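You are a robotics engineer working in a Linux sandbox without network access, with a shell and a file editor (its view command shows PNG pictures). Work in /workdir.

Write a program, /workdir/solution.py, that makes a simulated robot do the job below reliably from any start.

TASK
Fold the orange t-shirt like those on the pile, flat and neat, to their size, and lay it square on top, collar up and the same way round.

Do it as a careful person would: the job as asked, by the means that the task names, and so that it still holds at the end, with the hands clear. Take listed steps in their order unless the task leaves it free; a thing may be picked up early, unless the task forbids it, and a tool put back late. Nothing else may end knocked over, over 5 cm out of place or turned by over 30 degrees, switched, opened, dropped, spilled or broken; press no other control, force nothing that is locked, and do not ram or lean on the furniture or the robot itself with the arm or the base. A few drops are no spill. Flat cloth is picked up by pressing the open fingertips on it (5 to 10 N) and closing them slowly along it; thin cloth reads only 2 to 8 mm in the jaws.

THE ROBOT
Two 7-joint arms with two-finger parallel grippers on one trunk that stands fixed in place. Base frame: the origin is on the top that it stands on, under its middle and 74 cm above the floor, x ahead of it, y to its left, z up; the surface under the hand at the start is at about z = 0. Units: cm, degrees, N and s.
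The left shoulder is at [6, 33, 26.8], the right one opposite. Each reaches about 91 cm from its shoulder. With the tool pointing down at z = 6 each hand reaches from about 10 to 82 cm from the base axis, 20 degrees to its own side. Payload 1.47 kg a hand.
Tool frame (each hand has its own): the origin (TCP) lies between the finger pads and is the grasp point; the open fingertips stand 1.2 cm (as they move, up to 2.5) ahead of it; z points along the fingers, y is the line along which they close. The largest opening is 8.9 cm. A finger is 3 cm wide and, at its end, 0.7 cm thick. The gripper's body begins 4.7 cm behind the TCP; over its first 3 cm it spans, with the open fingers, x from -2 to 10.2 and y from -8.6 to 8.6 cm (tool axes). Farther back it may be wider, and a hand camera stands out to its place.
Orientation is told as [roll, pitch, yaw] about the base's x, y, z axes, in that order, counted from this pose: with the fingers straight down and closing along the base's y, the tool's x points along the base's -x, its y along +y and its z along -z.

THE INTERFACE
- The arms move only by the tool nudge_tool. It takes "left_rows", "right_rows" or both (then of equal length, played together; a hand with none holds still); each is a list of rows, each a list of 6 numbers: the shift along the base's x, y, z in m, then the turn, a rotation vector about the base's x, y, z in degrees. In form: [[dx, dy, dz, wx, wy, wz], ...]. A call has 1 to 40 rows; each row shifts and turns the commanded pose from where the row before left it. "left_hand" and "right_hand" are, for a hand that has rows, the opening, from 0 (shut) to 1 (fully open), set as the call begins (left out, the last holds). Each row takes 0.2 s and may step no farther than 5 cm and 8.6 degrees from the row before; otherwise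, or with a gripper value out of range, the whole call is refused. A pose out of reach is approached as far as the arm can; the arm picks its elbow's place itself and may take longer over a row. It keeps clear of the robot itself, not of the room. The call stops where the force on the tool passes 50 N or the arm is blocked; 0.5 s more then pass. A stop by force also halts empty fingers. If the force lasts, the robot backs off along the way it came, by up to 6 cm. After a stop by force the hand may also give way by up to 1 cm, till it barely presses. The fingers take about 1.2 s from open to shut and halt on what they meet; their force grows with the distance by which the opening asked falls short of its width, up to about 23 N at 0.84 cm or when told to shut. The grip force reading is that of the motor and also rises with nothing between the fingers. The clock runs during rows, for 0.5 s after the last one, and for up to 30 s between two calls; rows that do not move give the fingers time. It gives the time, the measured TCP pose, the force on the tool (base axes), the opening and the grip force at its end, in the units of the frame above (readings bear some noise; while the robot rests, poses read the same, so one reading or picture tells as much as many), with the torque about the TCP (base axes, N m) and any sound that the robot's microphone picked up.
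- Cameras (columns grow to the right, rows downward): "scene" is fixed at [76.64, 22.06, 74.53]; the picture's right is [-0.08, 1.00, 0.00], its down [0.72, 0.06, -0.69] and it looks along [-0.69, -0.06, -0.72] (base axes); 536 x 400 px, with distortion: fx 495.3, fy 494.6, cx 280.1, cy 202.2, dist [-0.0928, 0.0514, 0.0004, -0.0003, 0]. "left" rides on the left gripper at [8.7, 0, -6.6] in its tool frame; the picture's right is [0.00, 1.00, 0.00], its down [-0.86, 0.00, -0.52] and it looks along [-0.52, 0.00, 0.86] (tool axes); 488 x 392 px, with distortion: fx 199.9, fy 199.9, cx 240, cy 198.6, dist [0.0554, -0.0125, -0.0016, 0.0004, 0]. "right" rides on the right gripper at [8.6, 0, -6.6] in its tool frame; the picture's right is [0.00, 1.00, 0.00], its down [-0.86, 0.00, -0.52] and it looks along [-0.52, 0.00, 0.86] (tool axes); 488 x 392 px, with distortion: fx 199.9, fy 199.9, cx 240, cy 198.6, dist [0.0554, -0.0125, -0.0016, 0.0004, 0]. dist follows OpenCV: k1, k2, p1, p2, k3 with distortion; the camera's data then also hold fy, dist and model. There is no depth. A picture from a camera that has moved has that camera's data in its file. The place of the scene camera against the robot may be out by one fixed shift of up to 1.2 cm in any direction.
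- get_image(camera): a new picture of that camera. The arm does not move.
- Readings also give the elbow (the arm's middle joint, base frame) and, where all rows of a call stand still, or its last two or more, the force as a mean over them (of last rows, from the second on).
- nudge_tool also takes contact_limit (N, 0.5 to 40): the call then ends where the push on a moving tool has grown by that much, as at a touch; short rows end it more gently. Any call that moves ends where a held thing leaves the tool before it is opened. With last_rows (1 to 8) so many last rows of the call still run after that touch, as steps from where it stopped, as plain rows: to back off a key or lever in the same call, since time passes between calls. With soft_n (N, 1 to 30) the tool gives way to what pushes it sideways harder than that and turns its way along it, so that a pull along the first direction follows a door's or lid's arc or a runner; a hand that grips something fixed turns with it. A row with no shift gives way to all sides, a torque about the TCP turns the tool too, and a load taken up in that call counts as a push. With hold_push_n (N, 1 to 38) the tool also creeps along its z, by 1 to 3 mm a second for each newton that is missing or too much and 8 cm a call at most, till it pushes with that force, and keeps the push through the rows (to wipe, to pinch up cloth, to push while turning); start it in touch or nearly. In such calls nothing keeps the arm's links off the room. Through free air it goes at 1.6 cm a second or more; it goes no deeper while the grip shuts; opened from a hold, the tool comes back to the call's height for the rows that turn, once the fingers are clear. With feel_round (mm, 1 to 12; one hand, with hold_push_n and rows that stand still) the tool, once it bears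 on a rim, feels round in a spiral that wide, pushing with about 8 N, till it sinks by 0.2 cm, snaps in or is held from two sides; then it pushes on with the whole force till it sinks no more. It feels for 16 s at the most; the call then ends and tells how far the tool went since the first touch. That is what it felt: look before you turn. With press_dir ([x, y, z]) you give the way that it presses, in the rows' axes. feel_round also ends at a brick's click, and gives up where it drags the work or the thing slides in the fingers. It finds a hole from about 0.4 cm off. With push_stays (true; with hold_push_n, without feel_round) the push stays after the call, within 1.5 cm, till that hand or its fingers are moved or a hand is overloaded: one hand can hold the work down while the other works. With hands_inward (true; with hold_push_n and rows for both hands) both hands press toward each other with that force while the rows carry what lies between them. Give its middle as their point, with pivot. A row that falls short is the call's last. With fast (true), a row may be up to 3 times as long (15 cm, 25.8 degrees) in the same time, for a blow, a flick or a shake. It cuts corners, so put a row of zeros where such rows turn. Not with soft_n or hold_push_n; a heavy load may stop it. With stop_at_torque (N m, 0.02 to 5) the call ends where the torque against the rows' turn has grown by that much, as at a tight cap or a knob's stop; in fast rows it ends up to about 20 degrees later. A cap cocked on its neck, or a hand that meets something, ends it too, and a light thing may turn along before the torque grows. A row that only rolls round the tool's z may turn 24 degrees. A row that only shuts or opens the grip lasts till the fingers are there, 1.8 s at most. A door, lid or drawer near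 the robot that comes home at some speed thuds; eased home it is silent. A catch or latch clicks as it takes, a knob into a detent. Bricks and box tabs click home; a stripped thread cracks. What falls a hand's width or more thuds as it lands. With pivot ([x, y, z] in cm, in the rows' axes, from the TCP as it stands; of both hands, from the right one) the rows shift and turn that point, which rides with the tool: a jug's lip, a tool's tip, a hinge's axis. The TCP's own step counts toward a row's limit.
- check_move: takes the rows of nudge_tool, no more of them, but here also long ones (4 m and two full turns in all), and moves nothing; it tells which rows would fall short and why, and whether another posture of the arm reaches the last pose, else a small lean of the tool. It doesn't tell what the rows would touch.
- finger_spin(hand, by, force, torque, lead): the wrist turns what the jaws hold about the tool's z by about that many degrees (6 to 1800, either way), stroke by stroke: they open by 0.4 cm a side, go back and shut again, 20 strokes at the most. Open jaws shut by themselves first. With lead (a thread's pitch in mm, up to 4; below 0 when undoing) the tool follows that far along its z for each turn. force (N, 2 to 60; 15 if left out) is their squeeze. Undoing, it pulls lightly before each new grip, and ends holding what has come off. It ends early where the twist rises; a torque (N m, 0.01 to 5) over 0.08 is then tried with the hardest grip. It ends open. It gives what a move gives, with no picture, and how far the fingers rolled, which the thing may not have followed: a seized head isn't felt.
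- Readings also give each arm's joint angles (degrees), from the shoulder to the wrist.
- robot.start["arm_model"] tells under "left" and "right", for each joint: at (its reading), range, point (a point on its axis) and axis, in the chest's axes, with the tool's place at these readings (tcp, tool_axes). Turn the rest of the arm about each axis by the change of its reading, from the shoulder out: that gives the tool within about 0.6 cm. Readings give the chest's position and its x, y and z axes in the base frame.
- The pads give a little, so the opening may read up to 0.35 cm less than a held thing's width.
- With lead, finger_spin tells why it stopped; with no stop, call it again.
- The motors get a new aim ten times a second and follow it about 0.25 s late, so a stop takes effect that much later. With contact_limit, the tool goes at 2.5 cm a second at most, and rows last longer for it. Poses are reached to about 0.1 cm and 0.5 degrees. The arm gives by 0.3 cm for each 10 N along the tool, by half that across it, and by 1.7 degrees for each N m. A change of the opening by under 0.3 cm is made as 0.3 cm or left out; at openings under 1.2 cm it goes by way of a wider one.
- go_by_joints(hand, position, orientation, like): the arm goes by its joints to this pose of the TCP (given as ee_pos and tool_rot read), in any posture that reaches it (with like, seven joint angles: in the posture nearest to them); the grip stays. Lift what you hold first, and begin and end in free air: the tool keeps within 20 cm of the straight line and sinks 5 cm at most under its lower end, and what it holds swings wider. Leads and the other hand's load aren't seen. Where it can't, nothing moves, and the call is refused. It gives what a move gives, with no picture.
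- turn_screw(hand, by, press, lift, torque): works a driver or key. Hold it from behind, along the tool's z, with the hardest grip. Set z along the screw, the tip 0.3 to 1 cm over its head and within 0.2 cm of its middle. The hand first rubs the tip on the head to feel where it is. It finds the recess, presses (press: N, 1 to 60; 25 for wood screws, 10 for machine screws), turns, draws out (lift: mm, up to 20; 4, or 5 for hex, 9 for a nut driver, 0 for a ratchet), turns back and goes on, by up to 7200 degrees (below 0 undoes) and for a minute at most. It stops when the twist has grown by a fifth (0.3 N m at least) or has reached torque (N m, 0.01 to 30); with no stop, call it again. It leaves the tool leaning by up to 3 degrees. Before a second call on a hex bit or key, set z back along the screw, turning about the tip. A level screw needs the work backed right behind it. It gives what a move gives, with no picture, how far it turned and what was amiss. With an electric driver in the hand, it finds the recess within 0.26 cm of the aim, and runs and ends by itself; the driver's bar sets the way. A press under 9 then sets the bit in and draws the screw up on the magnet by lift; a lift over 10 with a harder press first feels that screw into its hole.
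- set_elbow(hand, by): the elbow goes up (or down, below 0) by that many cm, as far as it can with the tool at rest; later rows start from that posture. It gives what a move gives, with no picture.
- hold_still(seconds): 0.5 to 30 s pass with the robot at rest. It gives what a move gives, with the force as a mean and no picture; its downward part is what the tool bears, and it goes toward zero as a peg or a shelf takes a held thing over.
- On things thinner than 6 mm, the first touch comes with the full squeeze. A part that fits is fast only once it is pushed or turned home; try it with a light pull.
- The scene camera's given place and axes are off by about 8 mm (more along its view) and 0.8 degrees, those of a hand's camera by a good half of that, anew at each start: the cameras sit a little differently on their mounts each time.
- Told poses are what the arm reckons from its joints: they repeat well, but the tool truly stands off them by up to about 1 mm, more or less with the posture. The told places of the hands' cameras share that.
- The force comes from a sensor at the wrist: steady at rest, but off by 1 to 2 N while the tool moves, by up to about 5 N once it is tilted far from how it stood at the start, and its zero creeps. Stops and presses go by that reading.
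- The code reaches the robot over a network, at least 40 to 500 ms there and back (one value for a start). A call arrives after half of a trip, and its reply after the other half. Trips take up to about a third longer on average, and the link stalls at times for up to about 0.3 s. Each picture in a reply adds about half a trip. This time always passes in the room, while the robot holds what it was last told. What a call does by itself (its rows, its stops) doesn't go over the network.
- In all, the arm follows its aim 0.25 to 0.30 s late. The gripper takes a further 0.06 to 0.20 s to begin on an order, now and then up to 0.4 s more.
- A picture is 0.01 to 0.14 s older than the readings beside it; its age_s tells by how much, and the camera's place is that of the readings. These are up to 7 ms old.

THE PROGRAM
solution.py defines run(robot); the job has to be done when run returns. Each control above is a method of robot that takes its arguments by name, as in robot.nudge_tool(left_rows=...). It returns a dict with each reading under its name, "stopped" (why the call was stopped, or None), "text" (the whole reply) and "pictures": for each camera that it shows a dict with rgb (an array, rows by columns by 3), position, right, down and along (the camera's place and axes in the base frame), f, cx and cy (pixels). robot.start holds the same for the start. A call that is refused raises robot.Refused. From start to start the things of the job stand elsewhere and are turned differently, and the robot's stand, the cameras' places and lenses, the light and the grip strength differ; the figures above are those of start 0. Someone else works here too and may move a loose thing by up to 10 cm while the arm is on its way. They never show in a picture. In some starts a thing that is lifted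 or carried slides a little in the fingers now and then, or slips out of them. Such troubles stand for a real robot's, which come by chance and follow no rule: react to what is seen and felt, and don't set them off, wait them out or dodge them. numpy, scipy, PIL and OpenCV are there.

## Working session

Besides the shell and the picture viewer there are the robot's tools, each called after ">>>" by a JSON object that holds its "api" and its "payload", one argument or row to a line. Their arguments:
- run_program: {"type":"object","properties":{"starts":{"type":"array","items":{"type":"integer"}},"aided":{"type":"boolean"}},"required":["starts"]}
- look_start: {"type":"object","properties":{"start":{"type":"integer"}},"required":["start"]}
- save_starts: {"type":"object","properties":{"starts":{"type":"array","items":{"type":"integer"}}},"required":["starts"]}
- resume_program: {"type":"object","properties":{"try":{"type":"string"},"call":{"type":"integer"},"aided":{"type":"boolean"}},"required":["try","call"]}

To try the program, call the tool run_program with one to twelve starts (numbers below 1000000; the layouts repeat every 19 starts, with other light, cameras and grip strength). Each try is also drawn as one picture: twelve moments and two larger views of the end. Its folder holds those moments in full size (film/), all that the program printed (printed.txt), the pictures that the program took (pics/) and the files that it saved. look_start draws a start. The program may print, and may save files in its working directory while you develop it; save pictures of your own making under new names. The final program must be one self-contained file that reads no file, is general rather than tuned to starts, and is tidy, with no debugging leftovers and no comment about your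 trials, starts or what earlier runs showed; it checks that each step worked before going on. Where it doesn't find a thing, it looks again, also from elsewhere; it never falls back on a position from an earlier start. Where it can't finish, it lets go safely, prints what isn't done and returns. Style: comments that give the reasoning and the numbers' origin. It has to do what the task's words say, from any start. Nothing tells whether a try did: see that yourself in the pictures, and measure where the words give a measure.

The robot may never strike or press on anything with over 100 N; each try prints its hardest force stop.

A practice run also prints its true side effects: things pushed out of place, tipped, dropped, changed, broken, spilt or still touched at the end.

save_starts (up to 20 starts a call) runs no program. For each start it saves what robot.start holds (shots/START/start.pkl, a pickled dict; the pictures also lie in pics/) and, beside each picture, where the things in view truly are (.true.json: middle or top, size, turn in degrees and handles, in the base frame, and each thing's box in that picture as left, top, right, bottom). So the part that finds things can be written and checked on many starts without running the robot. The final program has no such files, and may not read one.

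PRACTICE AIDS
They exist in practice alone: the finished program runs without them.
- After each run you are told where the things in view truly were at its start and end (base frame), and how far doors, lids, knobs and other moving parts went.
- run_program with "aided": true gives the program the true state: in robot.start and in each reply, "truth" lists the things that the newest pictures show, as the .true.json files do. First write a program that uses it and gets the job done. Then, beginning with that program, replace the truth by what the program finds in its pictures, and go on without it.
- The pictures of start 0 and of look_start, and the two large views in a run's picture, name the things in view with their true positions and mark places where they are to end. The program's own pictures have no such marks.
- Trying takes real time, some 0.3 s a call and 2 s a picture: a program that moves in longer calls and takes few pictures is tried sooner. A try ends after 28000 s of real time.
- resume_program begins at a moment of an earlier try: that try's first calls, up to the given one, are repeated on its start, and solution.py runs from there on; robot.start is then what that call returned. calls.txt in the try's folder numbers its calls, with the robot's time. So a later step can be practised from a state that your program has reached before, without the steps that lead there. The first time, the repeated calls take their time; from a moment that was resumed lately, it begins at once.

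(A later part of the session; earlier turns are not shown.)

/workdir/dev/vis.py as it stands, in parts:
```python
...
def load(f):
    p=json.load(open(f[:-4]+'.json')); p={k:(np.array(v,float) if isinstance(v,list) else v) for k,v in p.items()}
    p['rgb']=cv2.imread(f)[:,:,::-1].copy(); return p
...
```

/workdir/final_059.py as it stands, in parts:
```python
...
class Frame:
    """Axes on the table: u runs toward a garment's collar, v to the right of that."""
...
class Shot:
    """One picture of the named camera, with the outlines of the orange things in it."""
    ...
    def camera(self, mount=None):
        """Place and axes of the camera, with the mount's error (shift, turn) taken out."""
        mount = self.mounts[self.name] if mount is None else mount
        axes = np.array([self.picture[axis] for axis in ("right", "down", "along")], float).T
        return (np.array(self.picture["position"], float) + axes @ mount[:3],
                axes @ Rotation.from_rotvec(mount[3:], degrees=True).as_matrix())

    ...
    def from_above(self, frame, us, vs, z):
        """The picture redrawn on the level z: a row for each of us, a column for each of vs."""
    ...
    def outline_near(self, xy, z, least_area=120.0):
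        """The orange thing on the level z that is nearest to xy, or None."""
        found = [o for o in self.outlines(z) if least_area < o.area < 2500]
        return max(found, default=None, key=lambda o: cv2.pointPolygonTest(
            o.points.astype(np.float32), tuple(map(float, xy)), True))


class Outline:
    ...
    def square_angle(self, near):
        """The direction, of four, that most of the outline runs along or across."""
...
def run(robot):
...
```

View /workdir/tmp/a.png

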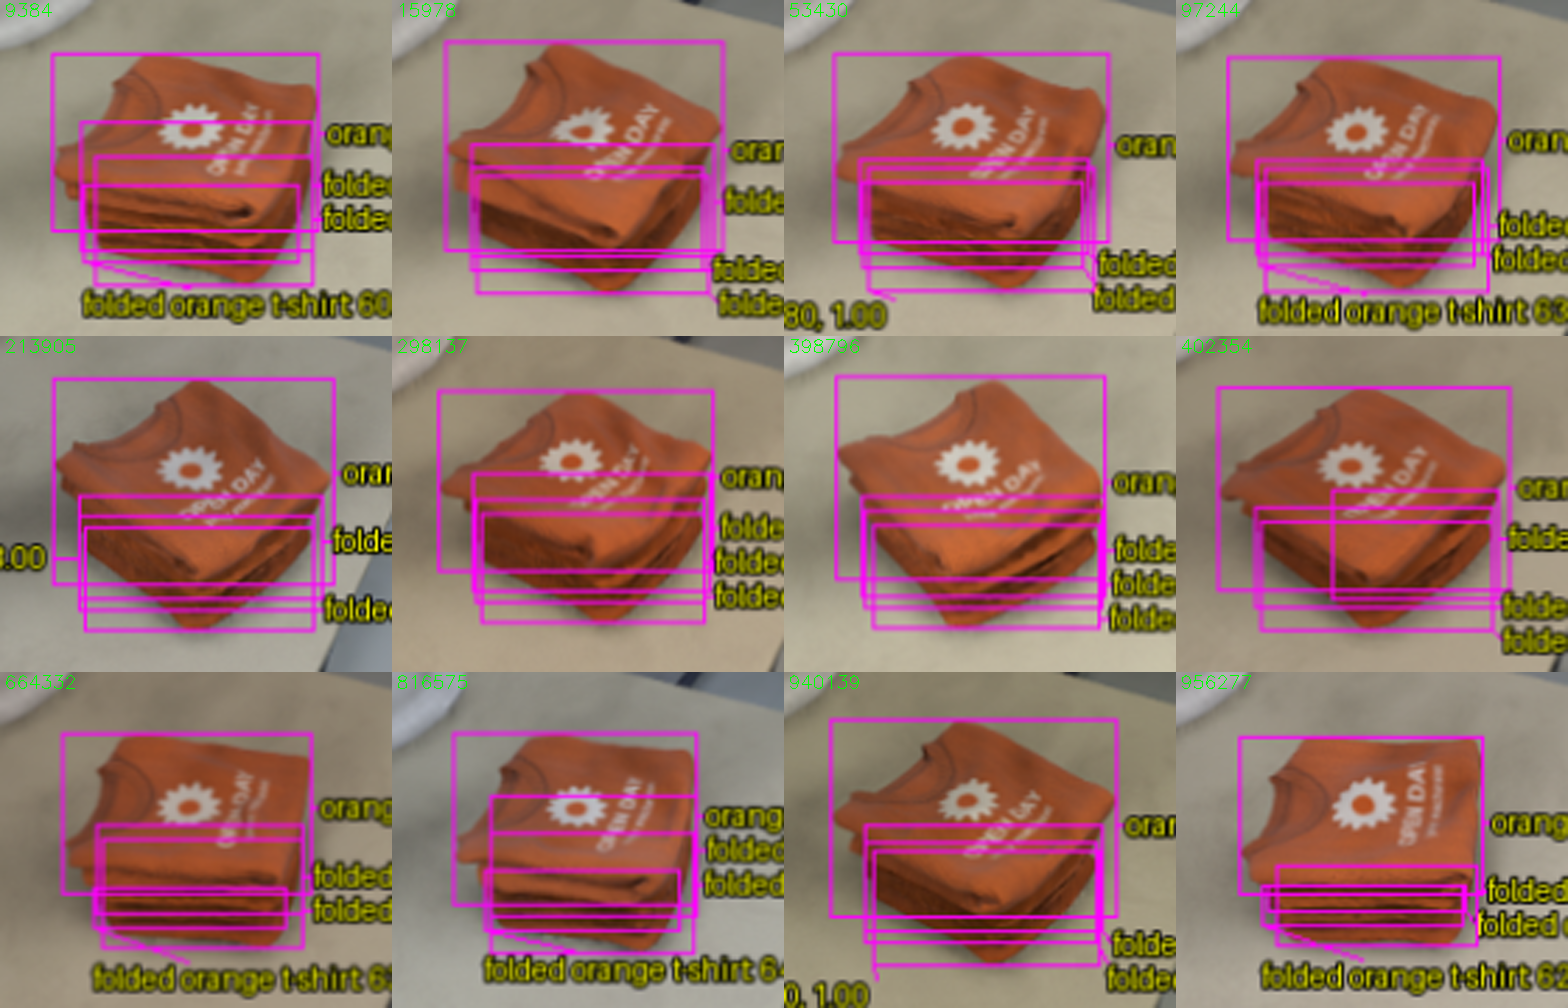

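>>> {"api": "run_program", "payload": {
  "starts": [492044,863822,93470,654896,527521,131684,835764,835236,477901,933705,600327,893259],
  "aided": false
}}

```text
start 492044: the program ran to its end; ended at 290 s after 153 calls; force stops 0; side effects: none; picture: runs/062_start492044/film.png
truly, at the start (base frame, cm): orange t-shirt middle [30.2, 14.2, 0.2], its own corners (two of the hem, then the upper outer ends) [[55.7, 13.8, 0.2], [37.4, -10.2, 0.3], [8.2, 2.1, 0.3], [36.2, 38.7, 0.3]], the middle of its top edge [15.9, 25.2, 0.2], 100% lying open; folded orange t-shirt middle [66.7, 46.0, 5.1], turned 20.0 degrees; folded orange t-shirt middle [67.0, 46.4, 3.0], turned 21.0 degrees; folded orange t-shirt middle [66.7, 45.6, 1.0], turned 18.0 degrees; hard hat middle [46.6, 87.7, 7.0], turned 125.0 degrees
truly, at the end (base frame, cm): orange t-shirt middle [66.6, 45.3, 7.2], its own corners (two of the hem, then the upper outer ends) [[59.8, 51.6, 6.9], [67.9, 54.8, 7.0], [63.2, 46.2, 6.8], [69.4, 49.4, 7.5]], the middle of its top edge [62.3, 54.9, 6.2], 29% lying open; folded orange t-shirt middle [66.7, 46.0, 5.1], turned 20.0 degrees; folded orange t-shirt middle [67.0, 46.4, 3.0], turned 21.0 degrees; folded orange t-shirt middle [66.7, 45.6, 1.0], turned 18.0 degrees
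The shirt lies folded on the pile.

start 863822: the program ran to its end; ended at 318 s after 152 calls; force stops 0; side effects: none; picture: runs/062_start863822/film.png
truly, at the start (base frame, cm): orange t-shirt middle [28.9, 14.2, 0.2], its own corners (two of the hem, then the upper outer ends) [[54.3, 12.2, 0.2], [34.5, -10.6, 0.3], [6.2, 3.4, 0.3], [36.3, 38.2, 0.3]], the middle of its top edge [15.3, 26.0, 0.2], 100% lying open; folded orange t-shirt middle [63.3, 38.9, 5.1], turned 14.0 degrees; folded orange t-shirt middle [63.7, 39.1, 3.0], turned 15.0 degrees; folded orange t-shirt middle [63.2, 38.2, 1.0], turned 13.0 degrees
truly, at the end (base frame, cm): orange t-shirt middle [63.6, 38.4, 7.2], its own corners (two of the hem, then the upper outer ends) [[56.5, 46.0, 6.7], [64.9, 47.8, 6.6], [60.3, 40.5, 6.6], [67.5, 42.0, 7.9]], the middle of its top edge [61.8, 48.2, 6.3], 30% lying open; folded orange t-shirt middle [63.3, 38.9, 5.1], turned 14.0 degrees; folded orange t-shirt middle [63.7, 39.1, 3.0], turned 15.0 degrees; folded orange t-shirt middle [63.2, 38.2, 1.0], turned 13.0 degrees
The shirt lies folded on the pile.

start 93470: the program ran to its end; ended at 301 s after 153 calls; force stops 0; side effects: none; picture: runs/062_start93470/film.png
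truly, at the start (base frame, cm): orange t-shirt middle [32.3, 13.1, 0.2], its own corners (two of the hem, then the upper outer ends) [[57.6, 10.2, 0.2], [37.1, -11.9, 0.3], [9.2, 3.1, 0.3], [40.6, 36.8, 0.3]], the middle of its top edge [19.1, 25.3, 0.2], 100% lying open; folded orange t-shirt middle [64.7, 41.3, 5.1], turned 57.0 degrees; folded orange t-shirt middle [64.1, 41.5, 3.0], turned 58.0 degrees; folded orange t-shirt middle [64.3, 40.7, 1.0], turned 56.0 degrees
truly, at the end (base frame, cm): orange t-shirt middle [65.3, 41.7, 7.2], its own corners (two of the hem, then the upper outer ends) [[55.3, 42.8, 6.9], [59.9, 50.6, 7.0], [61.1, 39.4, 7.1], [65.7, 45.6, 7.4]], the middle of its top edge [56.9, 47.3, 6.4], 29% lying open; folded orange t-shirt middle [64.7, 41.3, 5.1], turned 57.0 degrees; folded orange t-shirt middle [64.1, 41.5, 3.0], turned 58.0 degrees; folded orange t-shirt middle [64.3, 40.7, 1.0], turned 56.0 degrees
The shirt lies folded on the pile.

start 654896: the program ran to its end; ended at 305 s after 170 calls; force stops 0; side effects: none; picture: runs/062_start654896/film.png
truly, at the start (base frame, cm): orange t-shirt middle [30.1, 12.8, 0.2], its own corners (two of the hem, then the upper outer ends) [[54.5, 5.7, 0.2], [30.6, -12.6, 0.3], [5.7, 6.9, 0.3], [42.3, 34.9, 0.3]], the middle of its top edge [19.2, 27.1, 0.2], 100% lying open; folded orange t-shirt middle [59.7, 40.7, 5.1], turned 19.0 degrees; folded orange t-shirt middle [60.0, 41.0, 3.0], turned 20.0 degrees; folded orange t-shirt middle [59.7, 40.2, 1.0], turned 17.0 degrees; hard hat middle [43.1, 84.2, 7.0], turned 125.0 degrees
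truly, at the end (base frame, cm): orange t-shirt middle [59.7, 40.0, 7.2], its own corners (two of the hem, then the upper outer ends) [[51.5, 46.1, 6.8], [60.9, 49.4, 6.8], [54.1, 41.5, 7.1], [62.3, 44.0, 7.4]], the middle of its top edge [56.4, 50.0, 6.1], 29% lying open; folded orange t-shirt middle [59.7, 40.7, 5.1], turned 19.0 degrees; folded orange t-shirt middle [60.0, 41.0, 3.0], turned 20.0 degrees; folded orange t-shirt middle [59.7, 40.2, 1.0], turned 17.0 degrees
Trouble: a pinch did not take all plies of the fold.
The shirt lies folded on the pile.

start 527521: the program ran to its end; ended at 280 s after 155 calls; force stops 0; side effects: none; picture: runs/062_start527521/film.png
truly, at the start (base frame, cm): orange t-shirt middle [33.1, 20.1, 0.2], its own corners (two of the hem, then the upper outer ends) [[58.2, 16.2, 0.2], [36.9, -5.1, 0.3], [9.7, 11.0, 0.3], [42.3, 43.5, 0.3]], the middle of its top edge [20.4, 32.8, 0.2], 100% lying open; folded orange t-shirt middle [61.8, 43.8, 5.1], turned 17.0 degrees; folded orange t-shirt middle [62.2, 44.2, 3.0], turned 18.0 degrees; folded orange t-shirt middle [61.9, 43.3, 1.0], turned 16.0 degrees
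truly, at the end (base frame, cm): orange t-shirt middle [62.0, 42.9, 7.2], its own corners (two of the hem, then the upper outer ends) [[54.7, 48.5, 6.9], [64.0, 52.7, 6.7], [57.6, 44.3, 6.9], [64.6, 47.3, 7.3]], the middle of its top edge [58.3, 53.1, 6.2], 30% lying open; folded orange t-shirt middle [61.9, 43.8, 5.1], turned 17.0 degrees; folded orange t-shirt middle [62.2, 44.2, 3.0], turned 18.0 degrees; folded orange t-shirt middle [61.9, 43.3, 1.0], turned 16.0 degrees
The shirt lies folded on the pile.

start 131684: the program ran to its end; ended at 270 s after 153 calls; force stops 0; side effects: none; picture: runs/062_start131684/film.png
truly, at the start (base frame, cm): orange t-shirt middle [31.1, 13.8, 0.2], its own corners (two of the hem, then the upper outer ends) [[56.3, 10.3, 0.2], [35.3, -11.2, 0.3], [7.8, 4.4, 0.3], [39.9, 37.4, 0.3]], the middle of its top edge [18.2, 26.4, 0.2], 100% lying open; folded orange t-shirt middle [64.7, 44.4, 5.1], turned 56.0 degrees; folded orange t-shirt middle [64.1, 44.6, 3.0], turned 57.0 degrees; folded orange t-shirt middle [64.2, 43.8, 1.0], turned 54.0 degrees; hard hat middle [46.7, 87.7, 7.0], turned 125.0 degrees
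truly, at the end (base frame, cm): orange t-shirt middle [65.4, 44.2, 7.3], its own corners (two of the hem, then the upper outer ends) [[56.5, 45.5, 7.1], [61.2, 51.9, 6.9], [61.8, 42.0, 6.9], [65.3, 49.4, 7.5]], the middle of its top edge [56.7, 50.3, 6.1], 29% lying open; folded orange t-shirt middle [64.7, 44.4, 5.1], turned 56.0 degrees; folded orange t-shirt middle [64.1, 44.6, 3.0], turned 57.0 degrees; folded orange t-shirt middle [64.2, 43.8, 1.0], turned 54.0 degrees
The shirt lies folded on the pile.

start 835764: the program ran to its end; ended at 303 s after 154 calls; force stops 0; side effects: none; picture: runs/062_start835764/film.png
truly, at the start (base frame, cm): orange t-shirt middle [30.8, 15.2, 0.2], its own corners (two of the hem, then the upper outer ends) [[56.1, 12.8, 0.2], [36.1, -9.6, 0.3], [7.9, 4.8, 0.3], [38.6, 39.2, 0.3]], the middle of its top edge [17.4, 27.2, 0.2], 100% lying open; folded orange t-shirt middle [64.2, 40.9, 5.1], turned 18.0 degrees; folded orange t-shirt middle [64.6, 41.2, 3.0], turned 19.0 degrees; folded orange t-shirt middle [64.3, 40.5, 1.0], turned 16.0 degrees
truly, at the end (base frame, cm): orange t-shirt middle [64.3, 40.2, 7.2], its own corners (two of the hem, then the upper outer ends) [[57.3, 47.3, 6.9], [64.9, 49.6, 7.0], [59.5, 41.1, 7.0], [67.2, 43.4, 7.9]], the middle of its top edge [61.8, 50.1, 6.3], 30% lying open; folded orange t-shirt middle [64.2, 40.9, 5.1], turned 18.0 degrees; folded orange t-shirt middle [64.6, 41.2, 3.0], turned 19.0 degrees; folded orange t-shirt middle [64.3, 40.5, 1.0], turned 16.0 degrees
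The shirt lies folded on the pile.

start 835236: the program ran to its end; ended at 268 s after 152 calls; force stops 0; side effects: none; picture: runs/062_start835236/film.png
truly, at the start (base frame, cm): orange t-shirt middle [29.2, 11.5, 0.2], its own corners (two of the hem, then the upper outer ends) [[54.5, 9.2, 0.2], [34.5, -13.4, 0.3], [6.4, 1.0, 0.3], [36.9, 35.4, 0.3]], the middle of its top edge [15.7, 23.5, 0.2], 100% lying open; folded orange t-shirt middle [62.2, 41.4, 5.1], turned 77.0 degrees; folded orange t-shirt middle [62.1, 41.8, 3.0], turned 78.0 degrees; folded orange t-shirt middle [62.4, 41.1, 1.0], turned 75.0 degrees; hard hat middle [43.1, 84.2, 7.0], turned 125.0 degrees
truly, at the end (base frame, cm): orange t-shirt middle [63.2, 41.1, 7.2], its own corners (two of the hem, then the upper outer ends) [[54.2, 38.7, 6.9], [55.6, 47.4, 6.8], [59.7, 36.9, 7.1], [60.8, 46.4, 7.5]], the middle of its top edge [53.1, 44.2, 6.3], 30% lying open; folded orange t-shirt middle [62.2, 41.4, 5.1], turned 77.0 degrees; folded orange t-shirt middle [62.1, 41.8, 3.0], turned 78.0 degrees; folded orange t-shirt middle [62.4, 41.1, 1.0], turned 75.0 degrees
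The shirt lies folded on the pile.

start 477901: the program ran to its end; ended at 281 s after 152 calls; force stops 0; side effects: none; picture: runs/062_start477901/film.png
truly, at the start (base frame, cm): orange t-shirt middle [28.4, 13.6, 0.2], its own corners (two of the hem, then the upper outer ends) [[53.6, 10.2, 0.2], [32.7, -11.5, 0.3], [5.2, 4.0, 0.3], [37.1, 37.2, 0.3]], the middle of its top edge [15.5, 26.1, 0.2], 100% lying open; folded orange t-shirt middle [59.8, 35.0, 5.1], turned 77.0 degrees; folded orange t-shirt middle [59.7, 35.5, 3.0], turned 78.0 degrees; folded orange t-shirt middle [60.1, 34.7, 1.0], turned 75.0 degrees; hard hat middle [43.1, 84.2, 7.0], turned 125.0 degrees
truly, at the end (base frame, cm): orange t-shirt middle [60.9, 35.0, 7.2], its own corners (two of the hem, then the upper outer ends) [[51.9, 32.7, 7.0], [53.4, 40.3, 6.9], [57.1, 31.1, 7.1], [59.0, 40.7, 7.5]], the middle of its top edge [50.9, 37.9, 6.3], 29% lying open; folded orange t-shirt middle [59.8, 35.0, 5.1], turned 77.0 degrees; folded orange t-shirt middle [59.7, 35.5, 3.0], turned 78.0 degrees; folded orange t-shirt middle [60.1, 34.7, 1.0], turned 75.0 degrees
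The shirt lies folded on the pile.

start 933705: the program ran to its end; ended at 311 s after 152 calls; force stops 0; side effects: none; picture: runs/062_start933705/film.png
truly, at the start (base frame, cm): orange t-shirt middle [31.2, 16.9, 0.2], its own corners (two of the hem, then the upper outer ends) [[56.6, 17.8, 0.2], [39.6, -7.1, 0.3], [9.9, 3.6, 0.3], [35.9, 41.6, 0.3]], the middle of its top edge [16.3, 27.1, 0.2], 100% lying open; folded orange t-shirt middle [63.0, 44.6, 5.1], turned 65.0 degrees; folded orange t-shirt middle [62.4, 44.7, 3.0], turned 66.0 degrees; folded orange t-shirt middle [62.7, 44.0, 1.0], turned 64.0 degrees; hard hat middle [46.6, 87.7, 7.0], turned 125.0 degrees
truly, at the end (base frame, cm): orange t-shirt middle [63.7, 44.5, 7.3], its own corners (two of the hem, then the upper outer ends) [[54.0, 44.9, 6.8], [56.8, 51.4, 6.7], [58.6, 40.4, 7.1], [63.6, 47.4, 7.8]], the middle of its top edge [54.5, 48.7, 6.4], 27% lying open; folded orange t-shirt middle [63.0, 44.6, 5.1], turned 65.0 degrees; folded orange t-shirt middle [62.4, 44.7, 3.0], turned 66.0 degrees; folded orange t-shirt middle [62.7, 44.0, 1.0], turned 64.0 degrees
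The shirt lies folded on the pile.

start 600327: the program ran to its end; ended at 332 s after 154 calls; force stops 0; side effects: none; picture: runs/062_start600327/film.png
truly, at the start (base frame, cm): orange t-shirt middle [33.3, 15.7, 0.2], its own corners (two of the hem, then the upper outer ends) [[58.6, 13.3, 0.2], [38.5, -9.1, 0.3], [10.4, 5.4, 0.3], [41.1, 39.6, 0.3]], the middle of its top edge [19.9, 27.8, 0.2], 100% lying open; folded orange t-shirt middle [68.1, 40.9, 5.1], turned 26.0 degrees; folded orange t-shirt middle [68.3, 41.4, 3.0], turned 27.0 degrees; folded orange t-shirt middle [68.1, 40.6, 1.0], turned 25.0 degrees; hard hat middle [46.6, 87.7, 7.0], turned 125.0 degrees
truly, at the end (base frame, cm): orange t-shirt middle [68.3, 40.4, 7.2], its own corners (two of the hem, then the upper outer ends) [[60.4, 47.5, 6.8], [68.8, 51.7, 6.9], [63.8, 40.3, 7.0], [70.4, 43.1, 7.9]], the middle of its top edge [63.4, 48.6, 6.7], 29% lying open; folded orange t-shirt middle [68.1, 40.9, 5.1], turned 26.0 degrees; folded orange t-shirt middle [68.3, 41.4, 3.0], turned 27.0 degrees; folded orange t-shirt middle [68.1, 40.6, 1.0], turned 25.0 degrees
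The shirt lies folded on the pile.

start 893259: the program ran to its end; ended at 265 s after 153 calls; force stops 0; side effects: none; picture: runs/062_start893259/film.png
truly, at the start (base frame, cm): orange t-shirt middle [33.0, 12.6, 0.2], its own corners (two of the hem, then the upper outer ends) [[58.2, 8.6, 0.2], [36.7, -12.5, 0.3], [9.5, 3.7, 0.3], [42.3, 36.0, 0.3]], the middle of its top edge [20.4, 25.5, 0.2], 100% lying open; folded orange t-shirt middle [65.0, 47.5, 5.1], turned 55.0 degrees; folded orange t-shirt middle [64.4, 47.7, 3.0], turned 56.0 degrees; folded orange t-shirt middle [64.6, 46.9, 1.0], turned 54.0 degrees
truly, at the end (base frame, cm): orange t-shirt middle [66.3, 47.1, 7.3], its own corners (two of the hem, then the upper outer ends) [[54.3, 47.2, 7.1], [61.3, 56.3, 7.1], [62.6, 45.1, 6.9], [65.7, 52.7, 7.4]], the middle of its top edge [59.0, 53.3, 6.9], 30% lying open; folded orange t-shirt middle [65.0, 47.5, 5.1], turned 55.0 degrees; folded orange t-shirt middle [64.4, 47.7, 3.0], turned 56.0 degrees; folded orange t-shirt middle [64.6, 46.9, 1.0], turned 54.0 degrees
Not done: the shirt is on the pile, but its size is 2.5 cm off that of the pile.
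```

```bash
cd /workdir && python dev/fin.py tmp/b.png 062
```

```text
  93470 u -9.7 11.0 v -8.4 9.7 turn -1 print [0.7 0.5] height 2.5 collar 9.5 fill 0.89 left pics 23
 131684 u -10.4 10.9 v -9.1 9.5 turn -2 print [ 1.5 -0.1] height 2.3 collar 9.8 fill 0.88 left pics 23
 477901 u -10.3 10.2 v -9.0 9.2 turn -0 print [0.9 0.3] height 2.3 collar 9.8 fill 0.88 left pics 23
 492044 u -10.1 10.9 v -9.7 8.8 turn 3 print [ 1.1 -0.7] height 2.5 collar 9.4 fill 0.88 left pics 23
 527521 u -10.5 10.8 v -9.7 8.8 turn 2 print [ 1.3 -0.2] height 2.5 collar 9.5 fill 0.91 left pics 23
 600327 u -9.9 10.2 v -9.7 9.1 turn 3 print [ 0.3 -0.7] height 2.6 collar 9.8 fill 0.85 left pics 23
 654896 u -10.3 10.9 v -9.6 8.8 turn 2 print [1.6 0.2] height 2.3 collar 9.7 fill 0.88 left pics 24
 835236 u -10.5 10.5 v -9.2 9.0 turn 0 print [1.  0.2] height 2.4 collar 9.8 fill 0.90 left pics 23
 835764 u -9.9 10.5 v -9.2 8.9 turn -0 print [0.8 0.1] height 2.6 collar 9.6 fill 0.89 left pics 23
 863822 u -9.6 10.3 v -9.2 9.8 turn -1 print [1.  0.2] height 2.8 collar 9.5 fill 0.87 left pics 23
 893259 u -10.3 9.4 v -9.9 9.9 turn 8 print [-0.3  0.6] height 2.8 collar 9.6 fill 0.80 left pics 23
 933705 u -9.9 10.8 v -8.5 8.8 turn 1 print [0.8 0.4] height 2.5 collar 9.6 fill 0.88 left pics 23
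```

View /workdir/tmp/b.png

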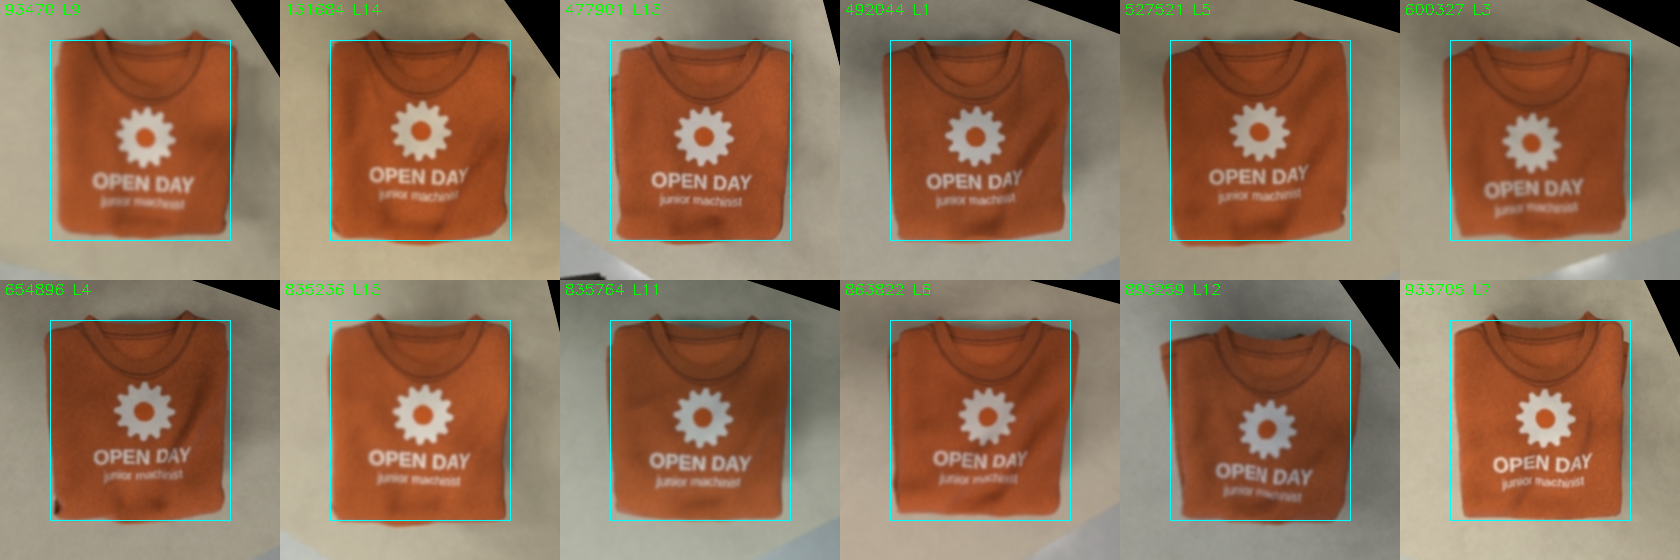

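```bash
cd /workdir && cat dev/seq.py; cat dev/t3m.py; cat tmp/half.py; cat tmp/r.py; cat dev/mk.sh; ls runs/062_start893259/pics | grep png | tr '\n' ' '
```

```text
# seq.py out.png tags run...: ortho pictures of tagged pkl shots, centred on the packet
import sys,glob,pickle,numpy as np,cv2,re
exec(open('/workdir/solution.py').read().replace("LOG = open('log.txt', 'w')","LOG=open('/dev/null','w')").split('\ndef run(robot)')[0])
tags=sys.argv[2].split(','); rows=[]
for r in sys.argv[3:]:
    ims=[]
    for t in tags:
        fs=sorted(glob.glob(f'/workdir/runs/{r}/p*_{t}.pkl'))
        if not fs: ims.append(np.zeros((300,300,3),np.uint8)); continue
        P=pickle.load(open(fs[-1],'rb')); s=Shot('c',P,{'c':P['mount']}); z=7.3 if t.startswith('pile') else 0.8
        c=s.camera()[0][:2]; o=s.outline_near(c,z); F=Frame(o.centre,o.square_angle(135 if t in('top3','pile2') else 315)); g=np.arange(-15,15,0.1)
        im=np.ascontiguousarray(np.clip(s.from_above(F,-g,g,z)*1.15,0,255).astype(np.uint8)); cv2.rectangle(im,(60,50),(240,250),(0,255,255),1)
        cv2.putText(im,r+' '+t,(4,14),0,0.45,(0,255,0),1); ims.append(im)
    rows.append(np.hstack(ims))
n=max(1,6//len(tags))
while len(rows)%n: rows.append(rows[0]*0)
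cv2.imwrite(sys.argv[1],cv2.cvtColor(np.vstack([np.hstack(rows[i:i+n]) for i in range(0,len(rows),n)]),cv2.COLOR_RGB2BGR))
import sys,glob,pickle,numpy as np,cv2,re
exec(open('/workdir/final_053.py').read().split('\ndef run(robot)')[0])
ims=[]; tag=sys.argv[2]
for n in sys.argv[3:]:
  for d in sorted(glob.glob(f'/workdir/runs/{n}_start*'),key=lambda s:int(s.split('start')[1])):
    fs=sorted(glob.glob(f'{d}/p*_{tag}.pkl'))
    if not fs: continue
    L=open(d+'/log.txt').read(); m=re.search(r'HALF (\[.*?\]) (\[.*?\]).*?PINCH (\[.*?\])',L,re.S)
    P=pickle.load(open(fs[0],'rb')); s=Shot('c',P,{'c':P['mount']}); z=0.8
    c=s.camera()[0][:2]; o=s.outline_near(c,z); F=Frame(o.centre,o.square_angle(135 if tag=='top3' else 315)); g=np.arange(-12,12,0.11)
    im=s.from_above(F,-g,g,z); im=np.ascontiguousarray(np.clip(im*200/np.median(im[80:140,80:140,0]),0,255).astype(np.uint8))
    cv2.putText(im,d.split('/')[-1].replace('start',''),(4,12),0,0.42,(0,0,255),1)
    if m: cv2.putText(im,m[3]+' %.1f %.1f'%(eval(m[1])[1],eval(m[2])[1]),(4,190),0,0.45,(255,255,255),1)
    ims.append(im)
while len(ims)%8: ims.append(ims[0]*0)
cv2.imwrite(sys.argv[1],cv2.cvtColor(np.vstack([np.hstack(ims[i:i+8]) for i in range(0,len(ims),8)]),cv2.COLOR_RGB2BGR))
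def fold_in_half(self):
    shirt, frame, opening = self.shirt, self.shirt.frame, V.get('op',2.8)
    spots = {}
    for hand, side in zip(HANDS, (1, -1)):
        u, v = shirt.hem_corner(side)
        spots[hand] = np.array([u + opening / 2 - V.get('off',0.4), side * max(side * v - 1.8, HALF_SPAN)])
    note('HALF', spots['left'], spots['right'])
    self.take_corners(frame, spots, shirt.outline, opening, V.get('f',6), 1.2)
    line = shirt.length - self.pile.length - V.get('draw',1.9) - 1.3
    ways = {}
    for hand, (u, v) in spots.items():
        v += np.sign(v) * V.get('spread',0.4)
        start = corner_pose(frame, (u, v), 1.5)
        end = corner_pose(frame, (2 * line - u, v), V.get('z',3.3), lean=V.get('lean',40))
        ways[hand] = [start] + arc(start, end, V.get('h',0.75) * (line - u), count=20)
    self.carry({h:w[:-3] for h,w in ways.items()}, 0.5)
    self.tag='mid'; self.shoot('scene')
    self.carry({h:w[-3:] for h,w in ways.items()}, 0.0)
    self.tag='down'; self.shoot('scene')
    self.release(HANDS, 0.5 * frame.u)
    self.part_hands()
Job.fold_in_half=fold_in_half
_steps = Job.steps
Job.steps = lambda self: _steps(self)[:6]
Job.flaws = lambda self: []
def finish(j): pass
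vs=[dict(op=3.6,f=8,draw=2.5),dict(op=2.8,f=9),dict(op=3.6,f=8,draw=2.5,spread=0.9),dict(spread=1.0)]
VARS.update({k:vs[k%4] for k in range(19)})
#!/bin/bash
cd /workdir; cat src/a_head.py src/b_arms.py src/c_eyes.py src/d_job.py src/z_dbg.py "$@" > solution.py; python -m py_compile solution.py; date
000_left.png 000_right.png 000_scene.png 001_scene.png 007_right.png 009_right.png 012_right.png 014_right.png 017_left.png 019_left.png 021_left.png 024_left.png 026_left.png 028_left.png 032_right.png 038_left.png 039_right.png 054_right.png 056_right.png 061_left.png 062_right.png 076_right.png 079_right.png 084_left.png 085_right.png 101_right.png 104_right.png 108_left.png 109_right.png 126_right.png 130_left.png 132_left.png 134_left.png 135_right.png 137_left.png 140_left.png 150_left.png 152_right.png 162_left.png 165_left.png 167_left.png 181_left.png 183_left.png 185_left.png 
```

```bash
cd /workdir && cat > dev/fseq.py <<'E'
# fseq.py out.png run... : the right camera's top views of a final-build run (strip, halved, turned) and the end
import sys,glob,json,numpy as np,cv2
exec(open('/workdir/final_059.py').read())
def shot(f):
    P=json.load(open(f[:-4]+'.json')); P['rgb']=cv2.cvtColor(cv2.imread(f),cv2.COLOR_BGR2RGB)
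    return Shot('left',P,{'left':np.zeros(6)})
rows=[]
for r in sys.argv[2:]:
    fs=[f for f in sorted(glob.glob(f'/workdir/runs/{r}/pics/*_right.png'))]
    ims=[]
    for f in fs:
        n=int(f.split('/')[-1][:3]); s=shot(f); c=s.camera()[0]
        if n<70 or c[2]<28 or s.picture['along'][2]>-0.9: continue
        o=s.outline_near(c[:2],0.8)
        if o is None: continue
        F=Frame(o.centre,o.square_angle(135)); gu=np.arange(-22,22,0.1); g=np.arange(-14,14,0.1)
        im=s.from_above(F,-gu,g,0.8); im=np.ascontiguousarray(np.clip(im*200/np.median(im[180:260,100:180,0]),0,255).astype(np.uint8))
        cv2.rectangle(im,(50,120),(230,320),(0,255,255),1)
        cv2.putText(im,f'{r} {n}',(4,14),0,0.45,(0,0,255),1); ims.append(im)
    rows.append(np.hstack([ims[1],ims[3],ims[-1]]))
while len(rows)%2: rows.append(rows[0]*0)
cv2.imwrite(sys.argv[1],cv2.cvtColor(np.vstack([np.hstack(rows[i:i+2]) for i in range(0,len(rows),2)]),cv2.COLOR_RGB2BGR))
E
python dev/fseq.py tmp/a.png 062_start893259 061_start816575 062_start600327 062_start863822 062_start835236 062_start477901
```

```text
(no output)
```

View /workdir/tmp/a.png

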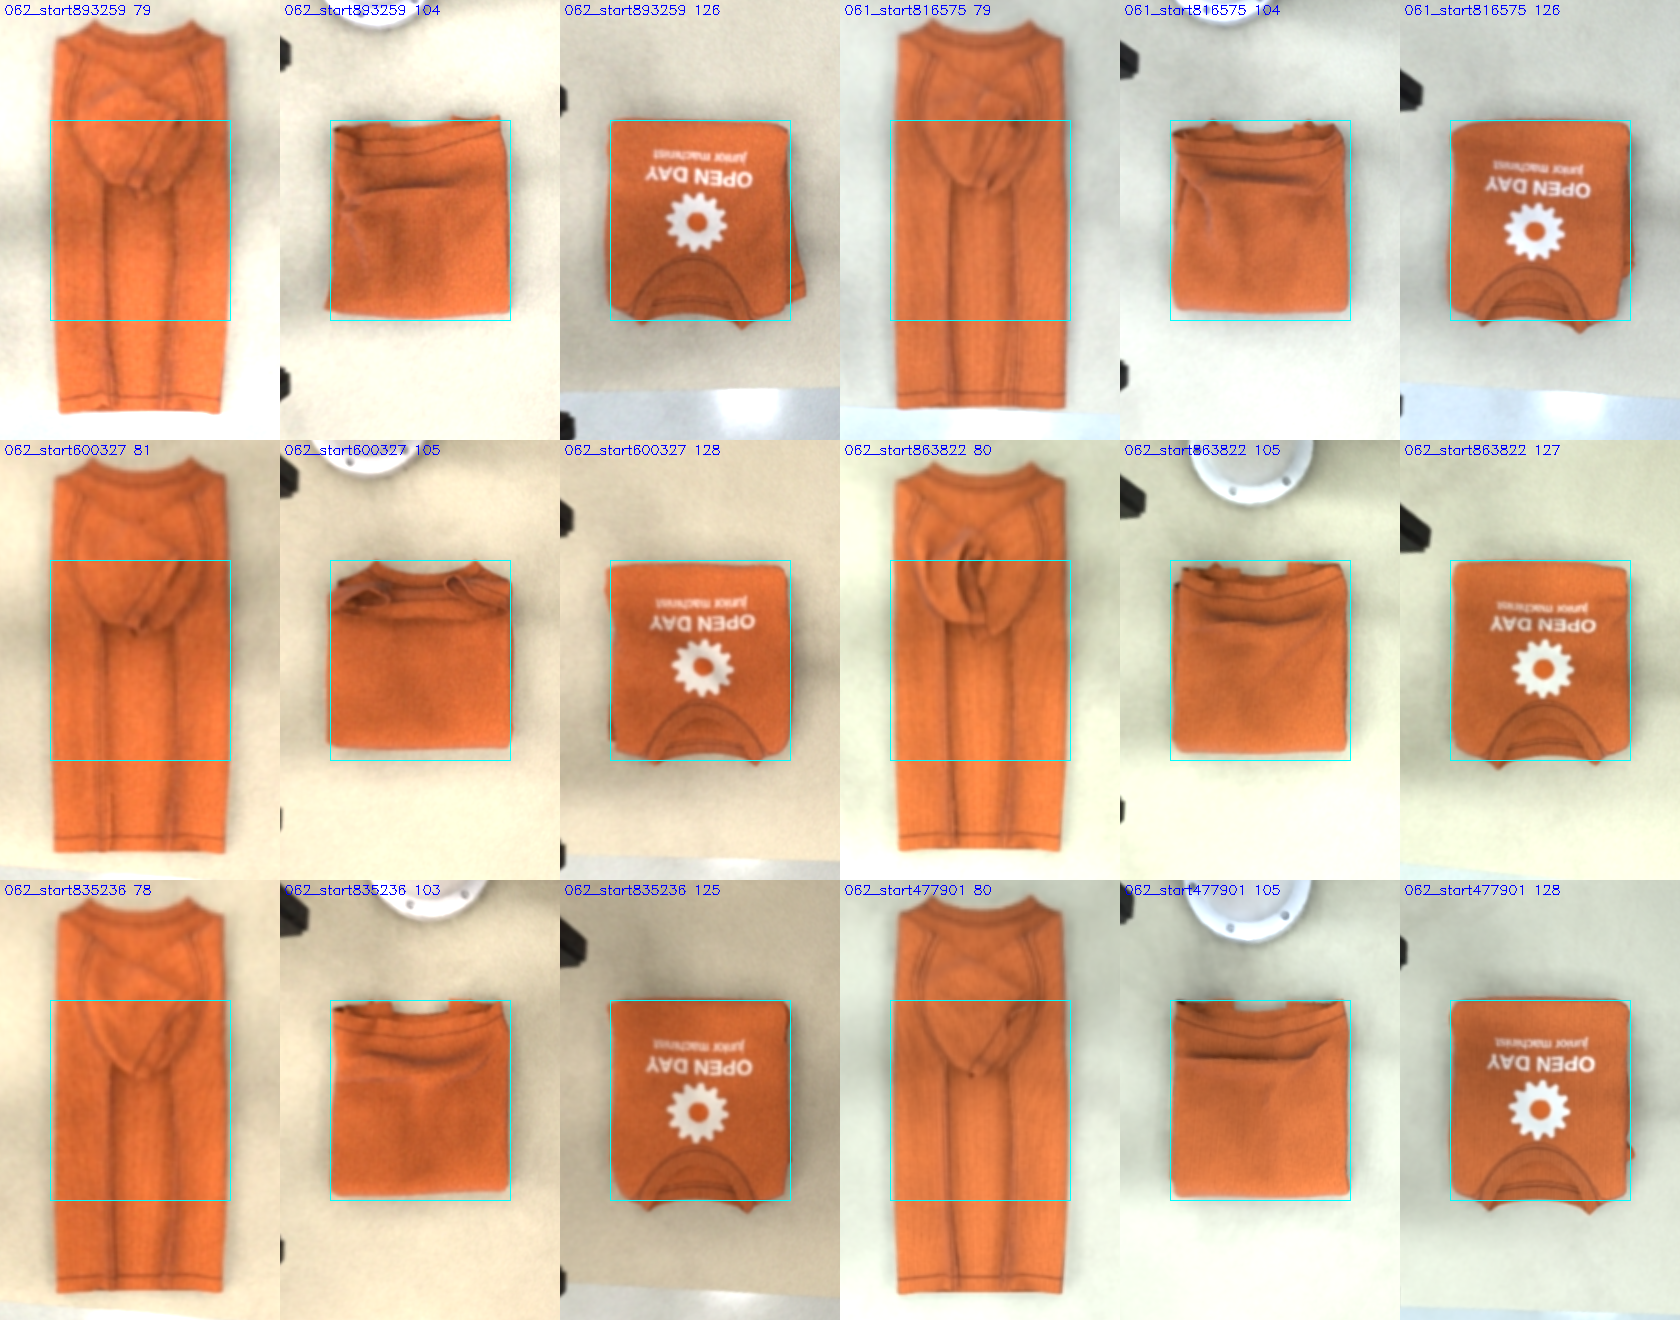

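```bash
cd /workdir && cat src/z_dbg.py; cat dev/tuck.py | head -40; ls runs/060_start256; ls runs | grep 060_
```

```text
LAY=np.array([[65.9,45.1,124],[66.7,46,110],[63.5,45,133],[68.2,40.9,116],[59.7,40.7,109],[61.9,43.8,107],[63.3,38.9,104],[63,44.6,155],[65.7,46.2,125],[64.7,41.3,147],[63.7,42.6,116],[64.2,40.9,108],[65,47.5,145],[59.8,35,167],[64.7,44.4,146],[62.2,41.4,167],[63.7,44.5,152],[60.5,44.2,143],[64.7,46.8,128]])
HEM=np.array([138,143,140,138,127,135,139,146,133,137,140,138,135,136,136,138,130,141,137])
VARS={}
def picked(j):
    k=int(np.argmin(np.linalg.norm(LAY-np.r_[j.pile.frame.origin,j.pile.frame.angle%360],axis=1)+abs(HEM-j.shirt.frame.angle)))
    V.update(VARS.get(k,{})); note('VAR',k,V)
def setup(j): pass
def finish(j):
    G=j.pile.frame; a=j.arms; j.F0=G
    a.move({'left':[view_pose(G.origin,36,-180)]},8.9); j.tag='end'; j.shoot('left')
    a.move({'right':[pose((60,14),13,-100,72*unit(80))]},8.9); j.tag='side'; j.shoot('right')
    a.move({'right':[pose((58,4),26,-110,60*unit(70))]},8.9)
import glob,pickle,numpy as np,re,sys,os
def U(a): return np.array([np.cos(np.radians(a)),np.sin(np.radians(a))])
R=[]
for d in sorted(glob.glob(f'/workdir/runs/{sys.argv[1]}_start*')):
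    if not os.path.exists(d+'/log.txt'): continue
    t=open(d+'/log.txt').read(); f=glob.glob(d+'/p*_end.pkl')
    m=re.findall(r'PILE (\[.*?\]) (\S+) ',t); w=re.findall(r'PINCH \[([\d.]+)\]',t) or [0]
    if not f or not m: continue
    ang=float(m[0][1])+90; T=pickle.load(open(f[0],'rb'))['truth'] or []
    P=[x for x in T if x['name'].startswith('folded')]; S=[x for x in T if x['name']=='orange t-shirt']
    if not P or not S: continue
    u,v=U(ang),U(ang-90); o=np.array(max(P,key=lambda t:t['centre'][2])['centre'][:2]); C=np.array([[(np.array(c[:2])-o)@u,(np.array(c[:2])-o)@v] for c in S[0]['corners']])
    a=max(-C[:,0]-C[:,1]); b=max(-C[:,0]+C[:,1])
    g=sorted(glob.glob(d+'/p*_laidL.pkl')); mv=np.nan
    if g:
        S0=[x for x in pickle.load(open(g[-1],'rb'))['truth'] if x['name']=='orange t-shirt']
        if S0: mv=np.linalg.norm(np.array(S0[0]['centre'][:2])-S[0]['centre'][:2])
    R.append((d.split('/')[-1][:3],float(w[-1]),a,b,mv,d[-3:]))
for run in sorted(set(r[0] for r in R)):
    print(run,' '.join('%.2f:%.1f/%.1f'%r[1:4] for r in sorted(x for x in R if x[0]==run)))
print('moved after laying',[(r[0],r[5],round(r[4],1)) for r in R if r[4]>0.4], len([r for r in R if r[4]>=0]))
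calls.txt
film
film.png
log.txt
p001_first.pkl
p005_first.pkl
p007_cal.pkl
p009_cal.pkl
p011_cal.pkl
p013_cal.pkl
p015_cal.pkl
p017_cal.pkl
p019_pile.pkl
p021_pile.pkl
p023_pile.pkl
p026_top0.pkl
p030_hover.pkl
p031_hover.pkl
p042_top0.pkl
p044_top1.pkl
p048_hover.pkl
p049_hover.pkl
p061_top1.pkl
p063_top2.pkl
p067_hover.pkl
p068_hover.pkl
p075_mid.pkl
p077_down.pkl
p084_top2.pkl
p086_top3.pkl
p090_hover.pkl
p091_hover.pkl
p105_top4.pkl
pics
printed.txt
solution.py
060_start247
060_start248
060_start249
060_start250
060_start251
060_start252
060_start253
060_start254
060_start255
060_start256
060_start257
060_start258
```

```bash
cd /workdir && python - <<'E'
import pickle,glob,numpy as np,cv2
ims=[]
for n in (247,250,253,256):
    d=f'runs/060_start{n}'
    for t in ('mid','down'):
        P=pickle.load(open(glob.glob(f'{d}/p*_{t}.pkl')[0],'rb')); im=np.asarray(P['rgb']).astype(np.uint8)
        ims.append(cv2.resize(im[150:380,90:380],None,fx=1.45,fy=1.45,interpolation=cv2.INTER_CUBIC))
cv2.imwrite('tmp/a.png',cv2.cvtColor(np.vstack([np.hstack(ims[:4]),np.hstack(ims[4:])]),cv2.COLOR_RGB2BGR))
E
grep -n 'DEV' src/*.py | head -60
```

```text
src/a_head.py:35:import pickle, time  # DEV
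src/a_head.py:36:LOG = open('log.txt', 'w')  # DEV
src/a_head.py:37:T0 = time.time()  # DEV
src/a_head.py:38:def note(*a): print(*[np.round(x, 2).tolist() if isinstance(x, (np.ndarray, float, np.floating)) else x for x in a], file=LOG, flush=True)  # DEV
src/a_head.py:39:V = {}  # DEV
src/b_arms.py:68:        self.n = 0  # DEV
src/b_arms.py:88:            note('REFUSED', refusal)  # DEV
src/b_arms.py:91:        self.n += 1; d = reply  # DEV
src/b_arms.py:92:        note(f"[{self.n}] t={d['time_s']} real={time.time()-T0:.0f}", {k: len(x) if 'rows' in k else round(x * 8.9, 1) if '_hand' in k else x for k, x in arguments.items() if k not in ('position', 'orientation', 'like')}, d['stopped'] or '', *[l for l in d['text'].split('\n') if 'reach' in l or 'short' in l or 'sound' in l or 'heard' in l])  # DEV
src/b_arms.py:93:        for h in [h for h in HANDS if h + '_rows' in arguments or arguments.get('hand') == h]: note('    ', h[0], np.round(self.at[h], 1), 'F', d[h + '_force'], 'w', d[h + '_width'], 'g', d[h + '_grasp_force'], 'q', [int(q) for q in d[h + '_joint angles']])  # DEV
src/c_eyes.py:247:    note('mounts', errors, 'shares', np.maximum(shares, shares.T).min(0))  # DEV
src/d_job.py:100:                note('TROUBLE', trouble)  # DEV
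src/d_job.py:108:        hand = camera; self.arms.n += 1; tag = getattr(self, 'tag', hand)  # DEV
src/d_job.py:109:        pickle.dump(dict(reply["pictures"][hand], hand=hand, mount=self.mounts.get(hand, np.zeros(6)), truth=reply.get('truth'), o=getattr(self, 'F0', Frame((45, 2), 135)).origin, u=getattr(self, 'F0', Frame((45, 2), 135)).u), open(f'p{self.arms.n:03d}_{tag}.pkl', 'wb'))  # DEV
src/d_job.py:110:        note(f'[{self.arms.n}] pic {hand} {tag}')  # DEV
src/d_job.py:152:        note('PACKET', self.tag, packet.frame.origin, packet.frame.angle, 'size', packet.width, packet.length, 'fill', outline.area / packet.width / packet.length, 'print', packet.frame.local(outline.white_print()[0]), outline.white_print()[1])  # DEV
src/d_job.py:163:        self.tag = 'first'  # DEV
src/d_job.py:176:        self.tag = 'cal'  # DEV
src/d_job.py:190:        self.F0 = self.shirt.frame  # DEV
src/d_job.py:214:        pile = Pile([aside, above])  # DEV
src/d_job.py:215:        note('PILE', pile.frame.origin, pile.frame.angle - 90, 'size', pile.width, pile.length, 'top', pile.top, 'print', pile.frame.local(pile.print_at))  # DEV
src/d_job.py:219:        self.tag = 'pile'  # DEV
src/d_job.py:221:        picked(self)  # DEV
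src/d_job.py:229:        self.tag = 'hover'  # DEV
src/d_job.py:232:            note('share', hand, there and there.share_on(outline, p[:2]))  # DEV
src/d_job.py:243:        note('PINCH', [arms.reply[h + '_width'] for h in hands])  # DEV
src/d_job.py:317:        self.tag = 'top%d' % (side < 0)  # DEV
src/d_job.py:319:        s = self.shirt  # DEV
src/d_job.py:320:        note('SHIRT', self.tag, s.frame.origin, s.frame.angle, 'len', s.length, 'edges-', np.array([s.edge(-1, a, a + 3) for a in (1.5, 10, 18, 26, 32)]), 'edges+', np.array([s.edge(1, a, a + 3) for a in (1.5, 10, 18, 26, 32)]))  # DEV
src/d_job.py:336:        note('SIDE', side, hands, 'tip', tip, 'lower', lower, 'toe', toe, 'hem', shirt.hem_corner(side))  # DEV
src/d_job.py:368:        self.tag = 'top2'  # DEV
src/d_job.py:386:        note('HALF', spots['left'], spots['right'])  # DEV
src/d_job.py:404:        self.tag = 'top4' if self.packet else 'top3'  # DEV
src/d_job.py:450:        self.tag = 'pile2'  # DEV
src/d_job.py:479:        note('TWIST', self.tag, u.max(), shoulders.min(), shoulders.max(), (shoulders.min() + shoulders.max()) / 2)  # DEV
src/d_job.py:485:        self.tag = 'ref'  # DEV
src/d_job.py:489:        self.tag = 'wayL'  # DEV
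src/d_job.py:501:        self.tag = 'edge'  # DEV
src/d_job.py:503:        note('STILL', shift)  # DEV
src/d_job.py:504:        self.tag = 'edgeL'; self.packet_skew()  # DEV
src/d_job.py:519:        self.F0 = pile.frame; self.tag = 'laidL'; self.shoot('left')  # DEV
src/d_job.py:527:        self.tag = 'top5'  # DEV
src/d_job.py:548:            self.tag = 'pile2'  # DEV
src/d_job.py:551:        note('SPAN', span, self.collar)  # DEV
src/d_job.py:576:        note('END overhang', overhang, 'shift', shift, 'height', self.stack.top - pile.top)  # DEV
src/d_job.py:591:    setup(job)  # DEV
src/d_job.py:600:    finish(job)  # DEV
```

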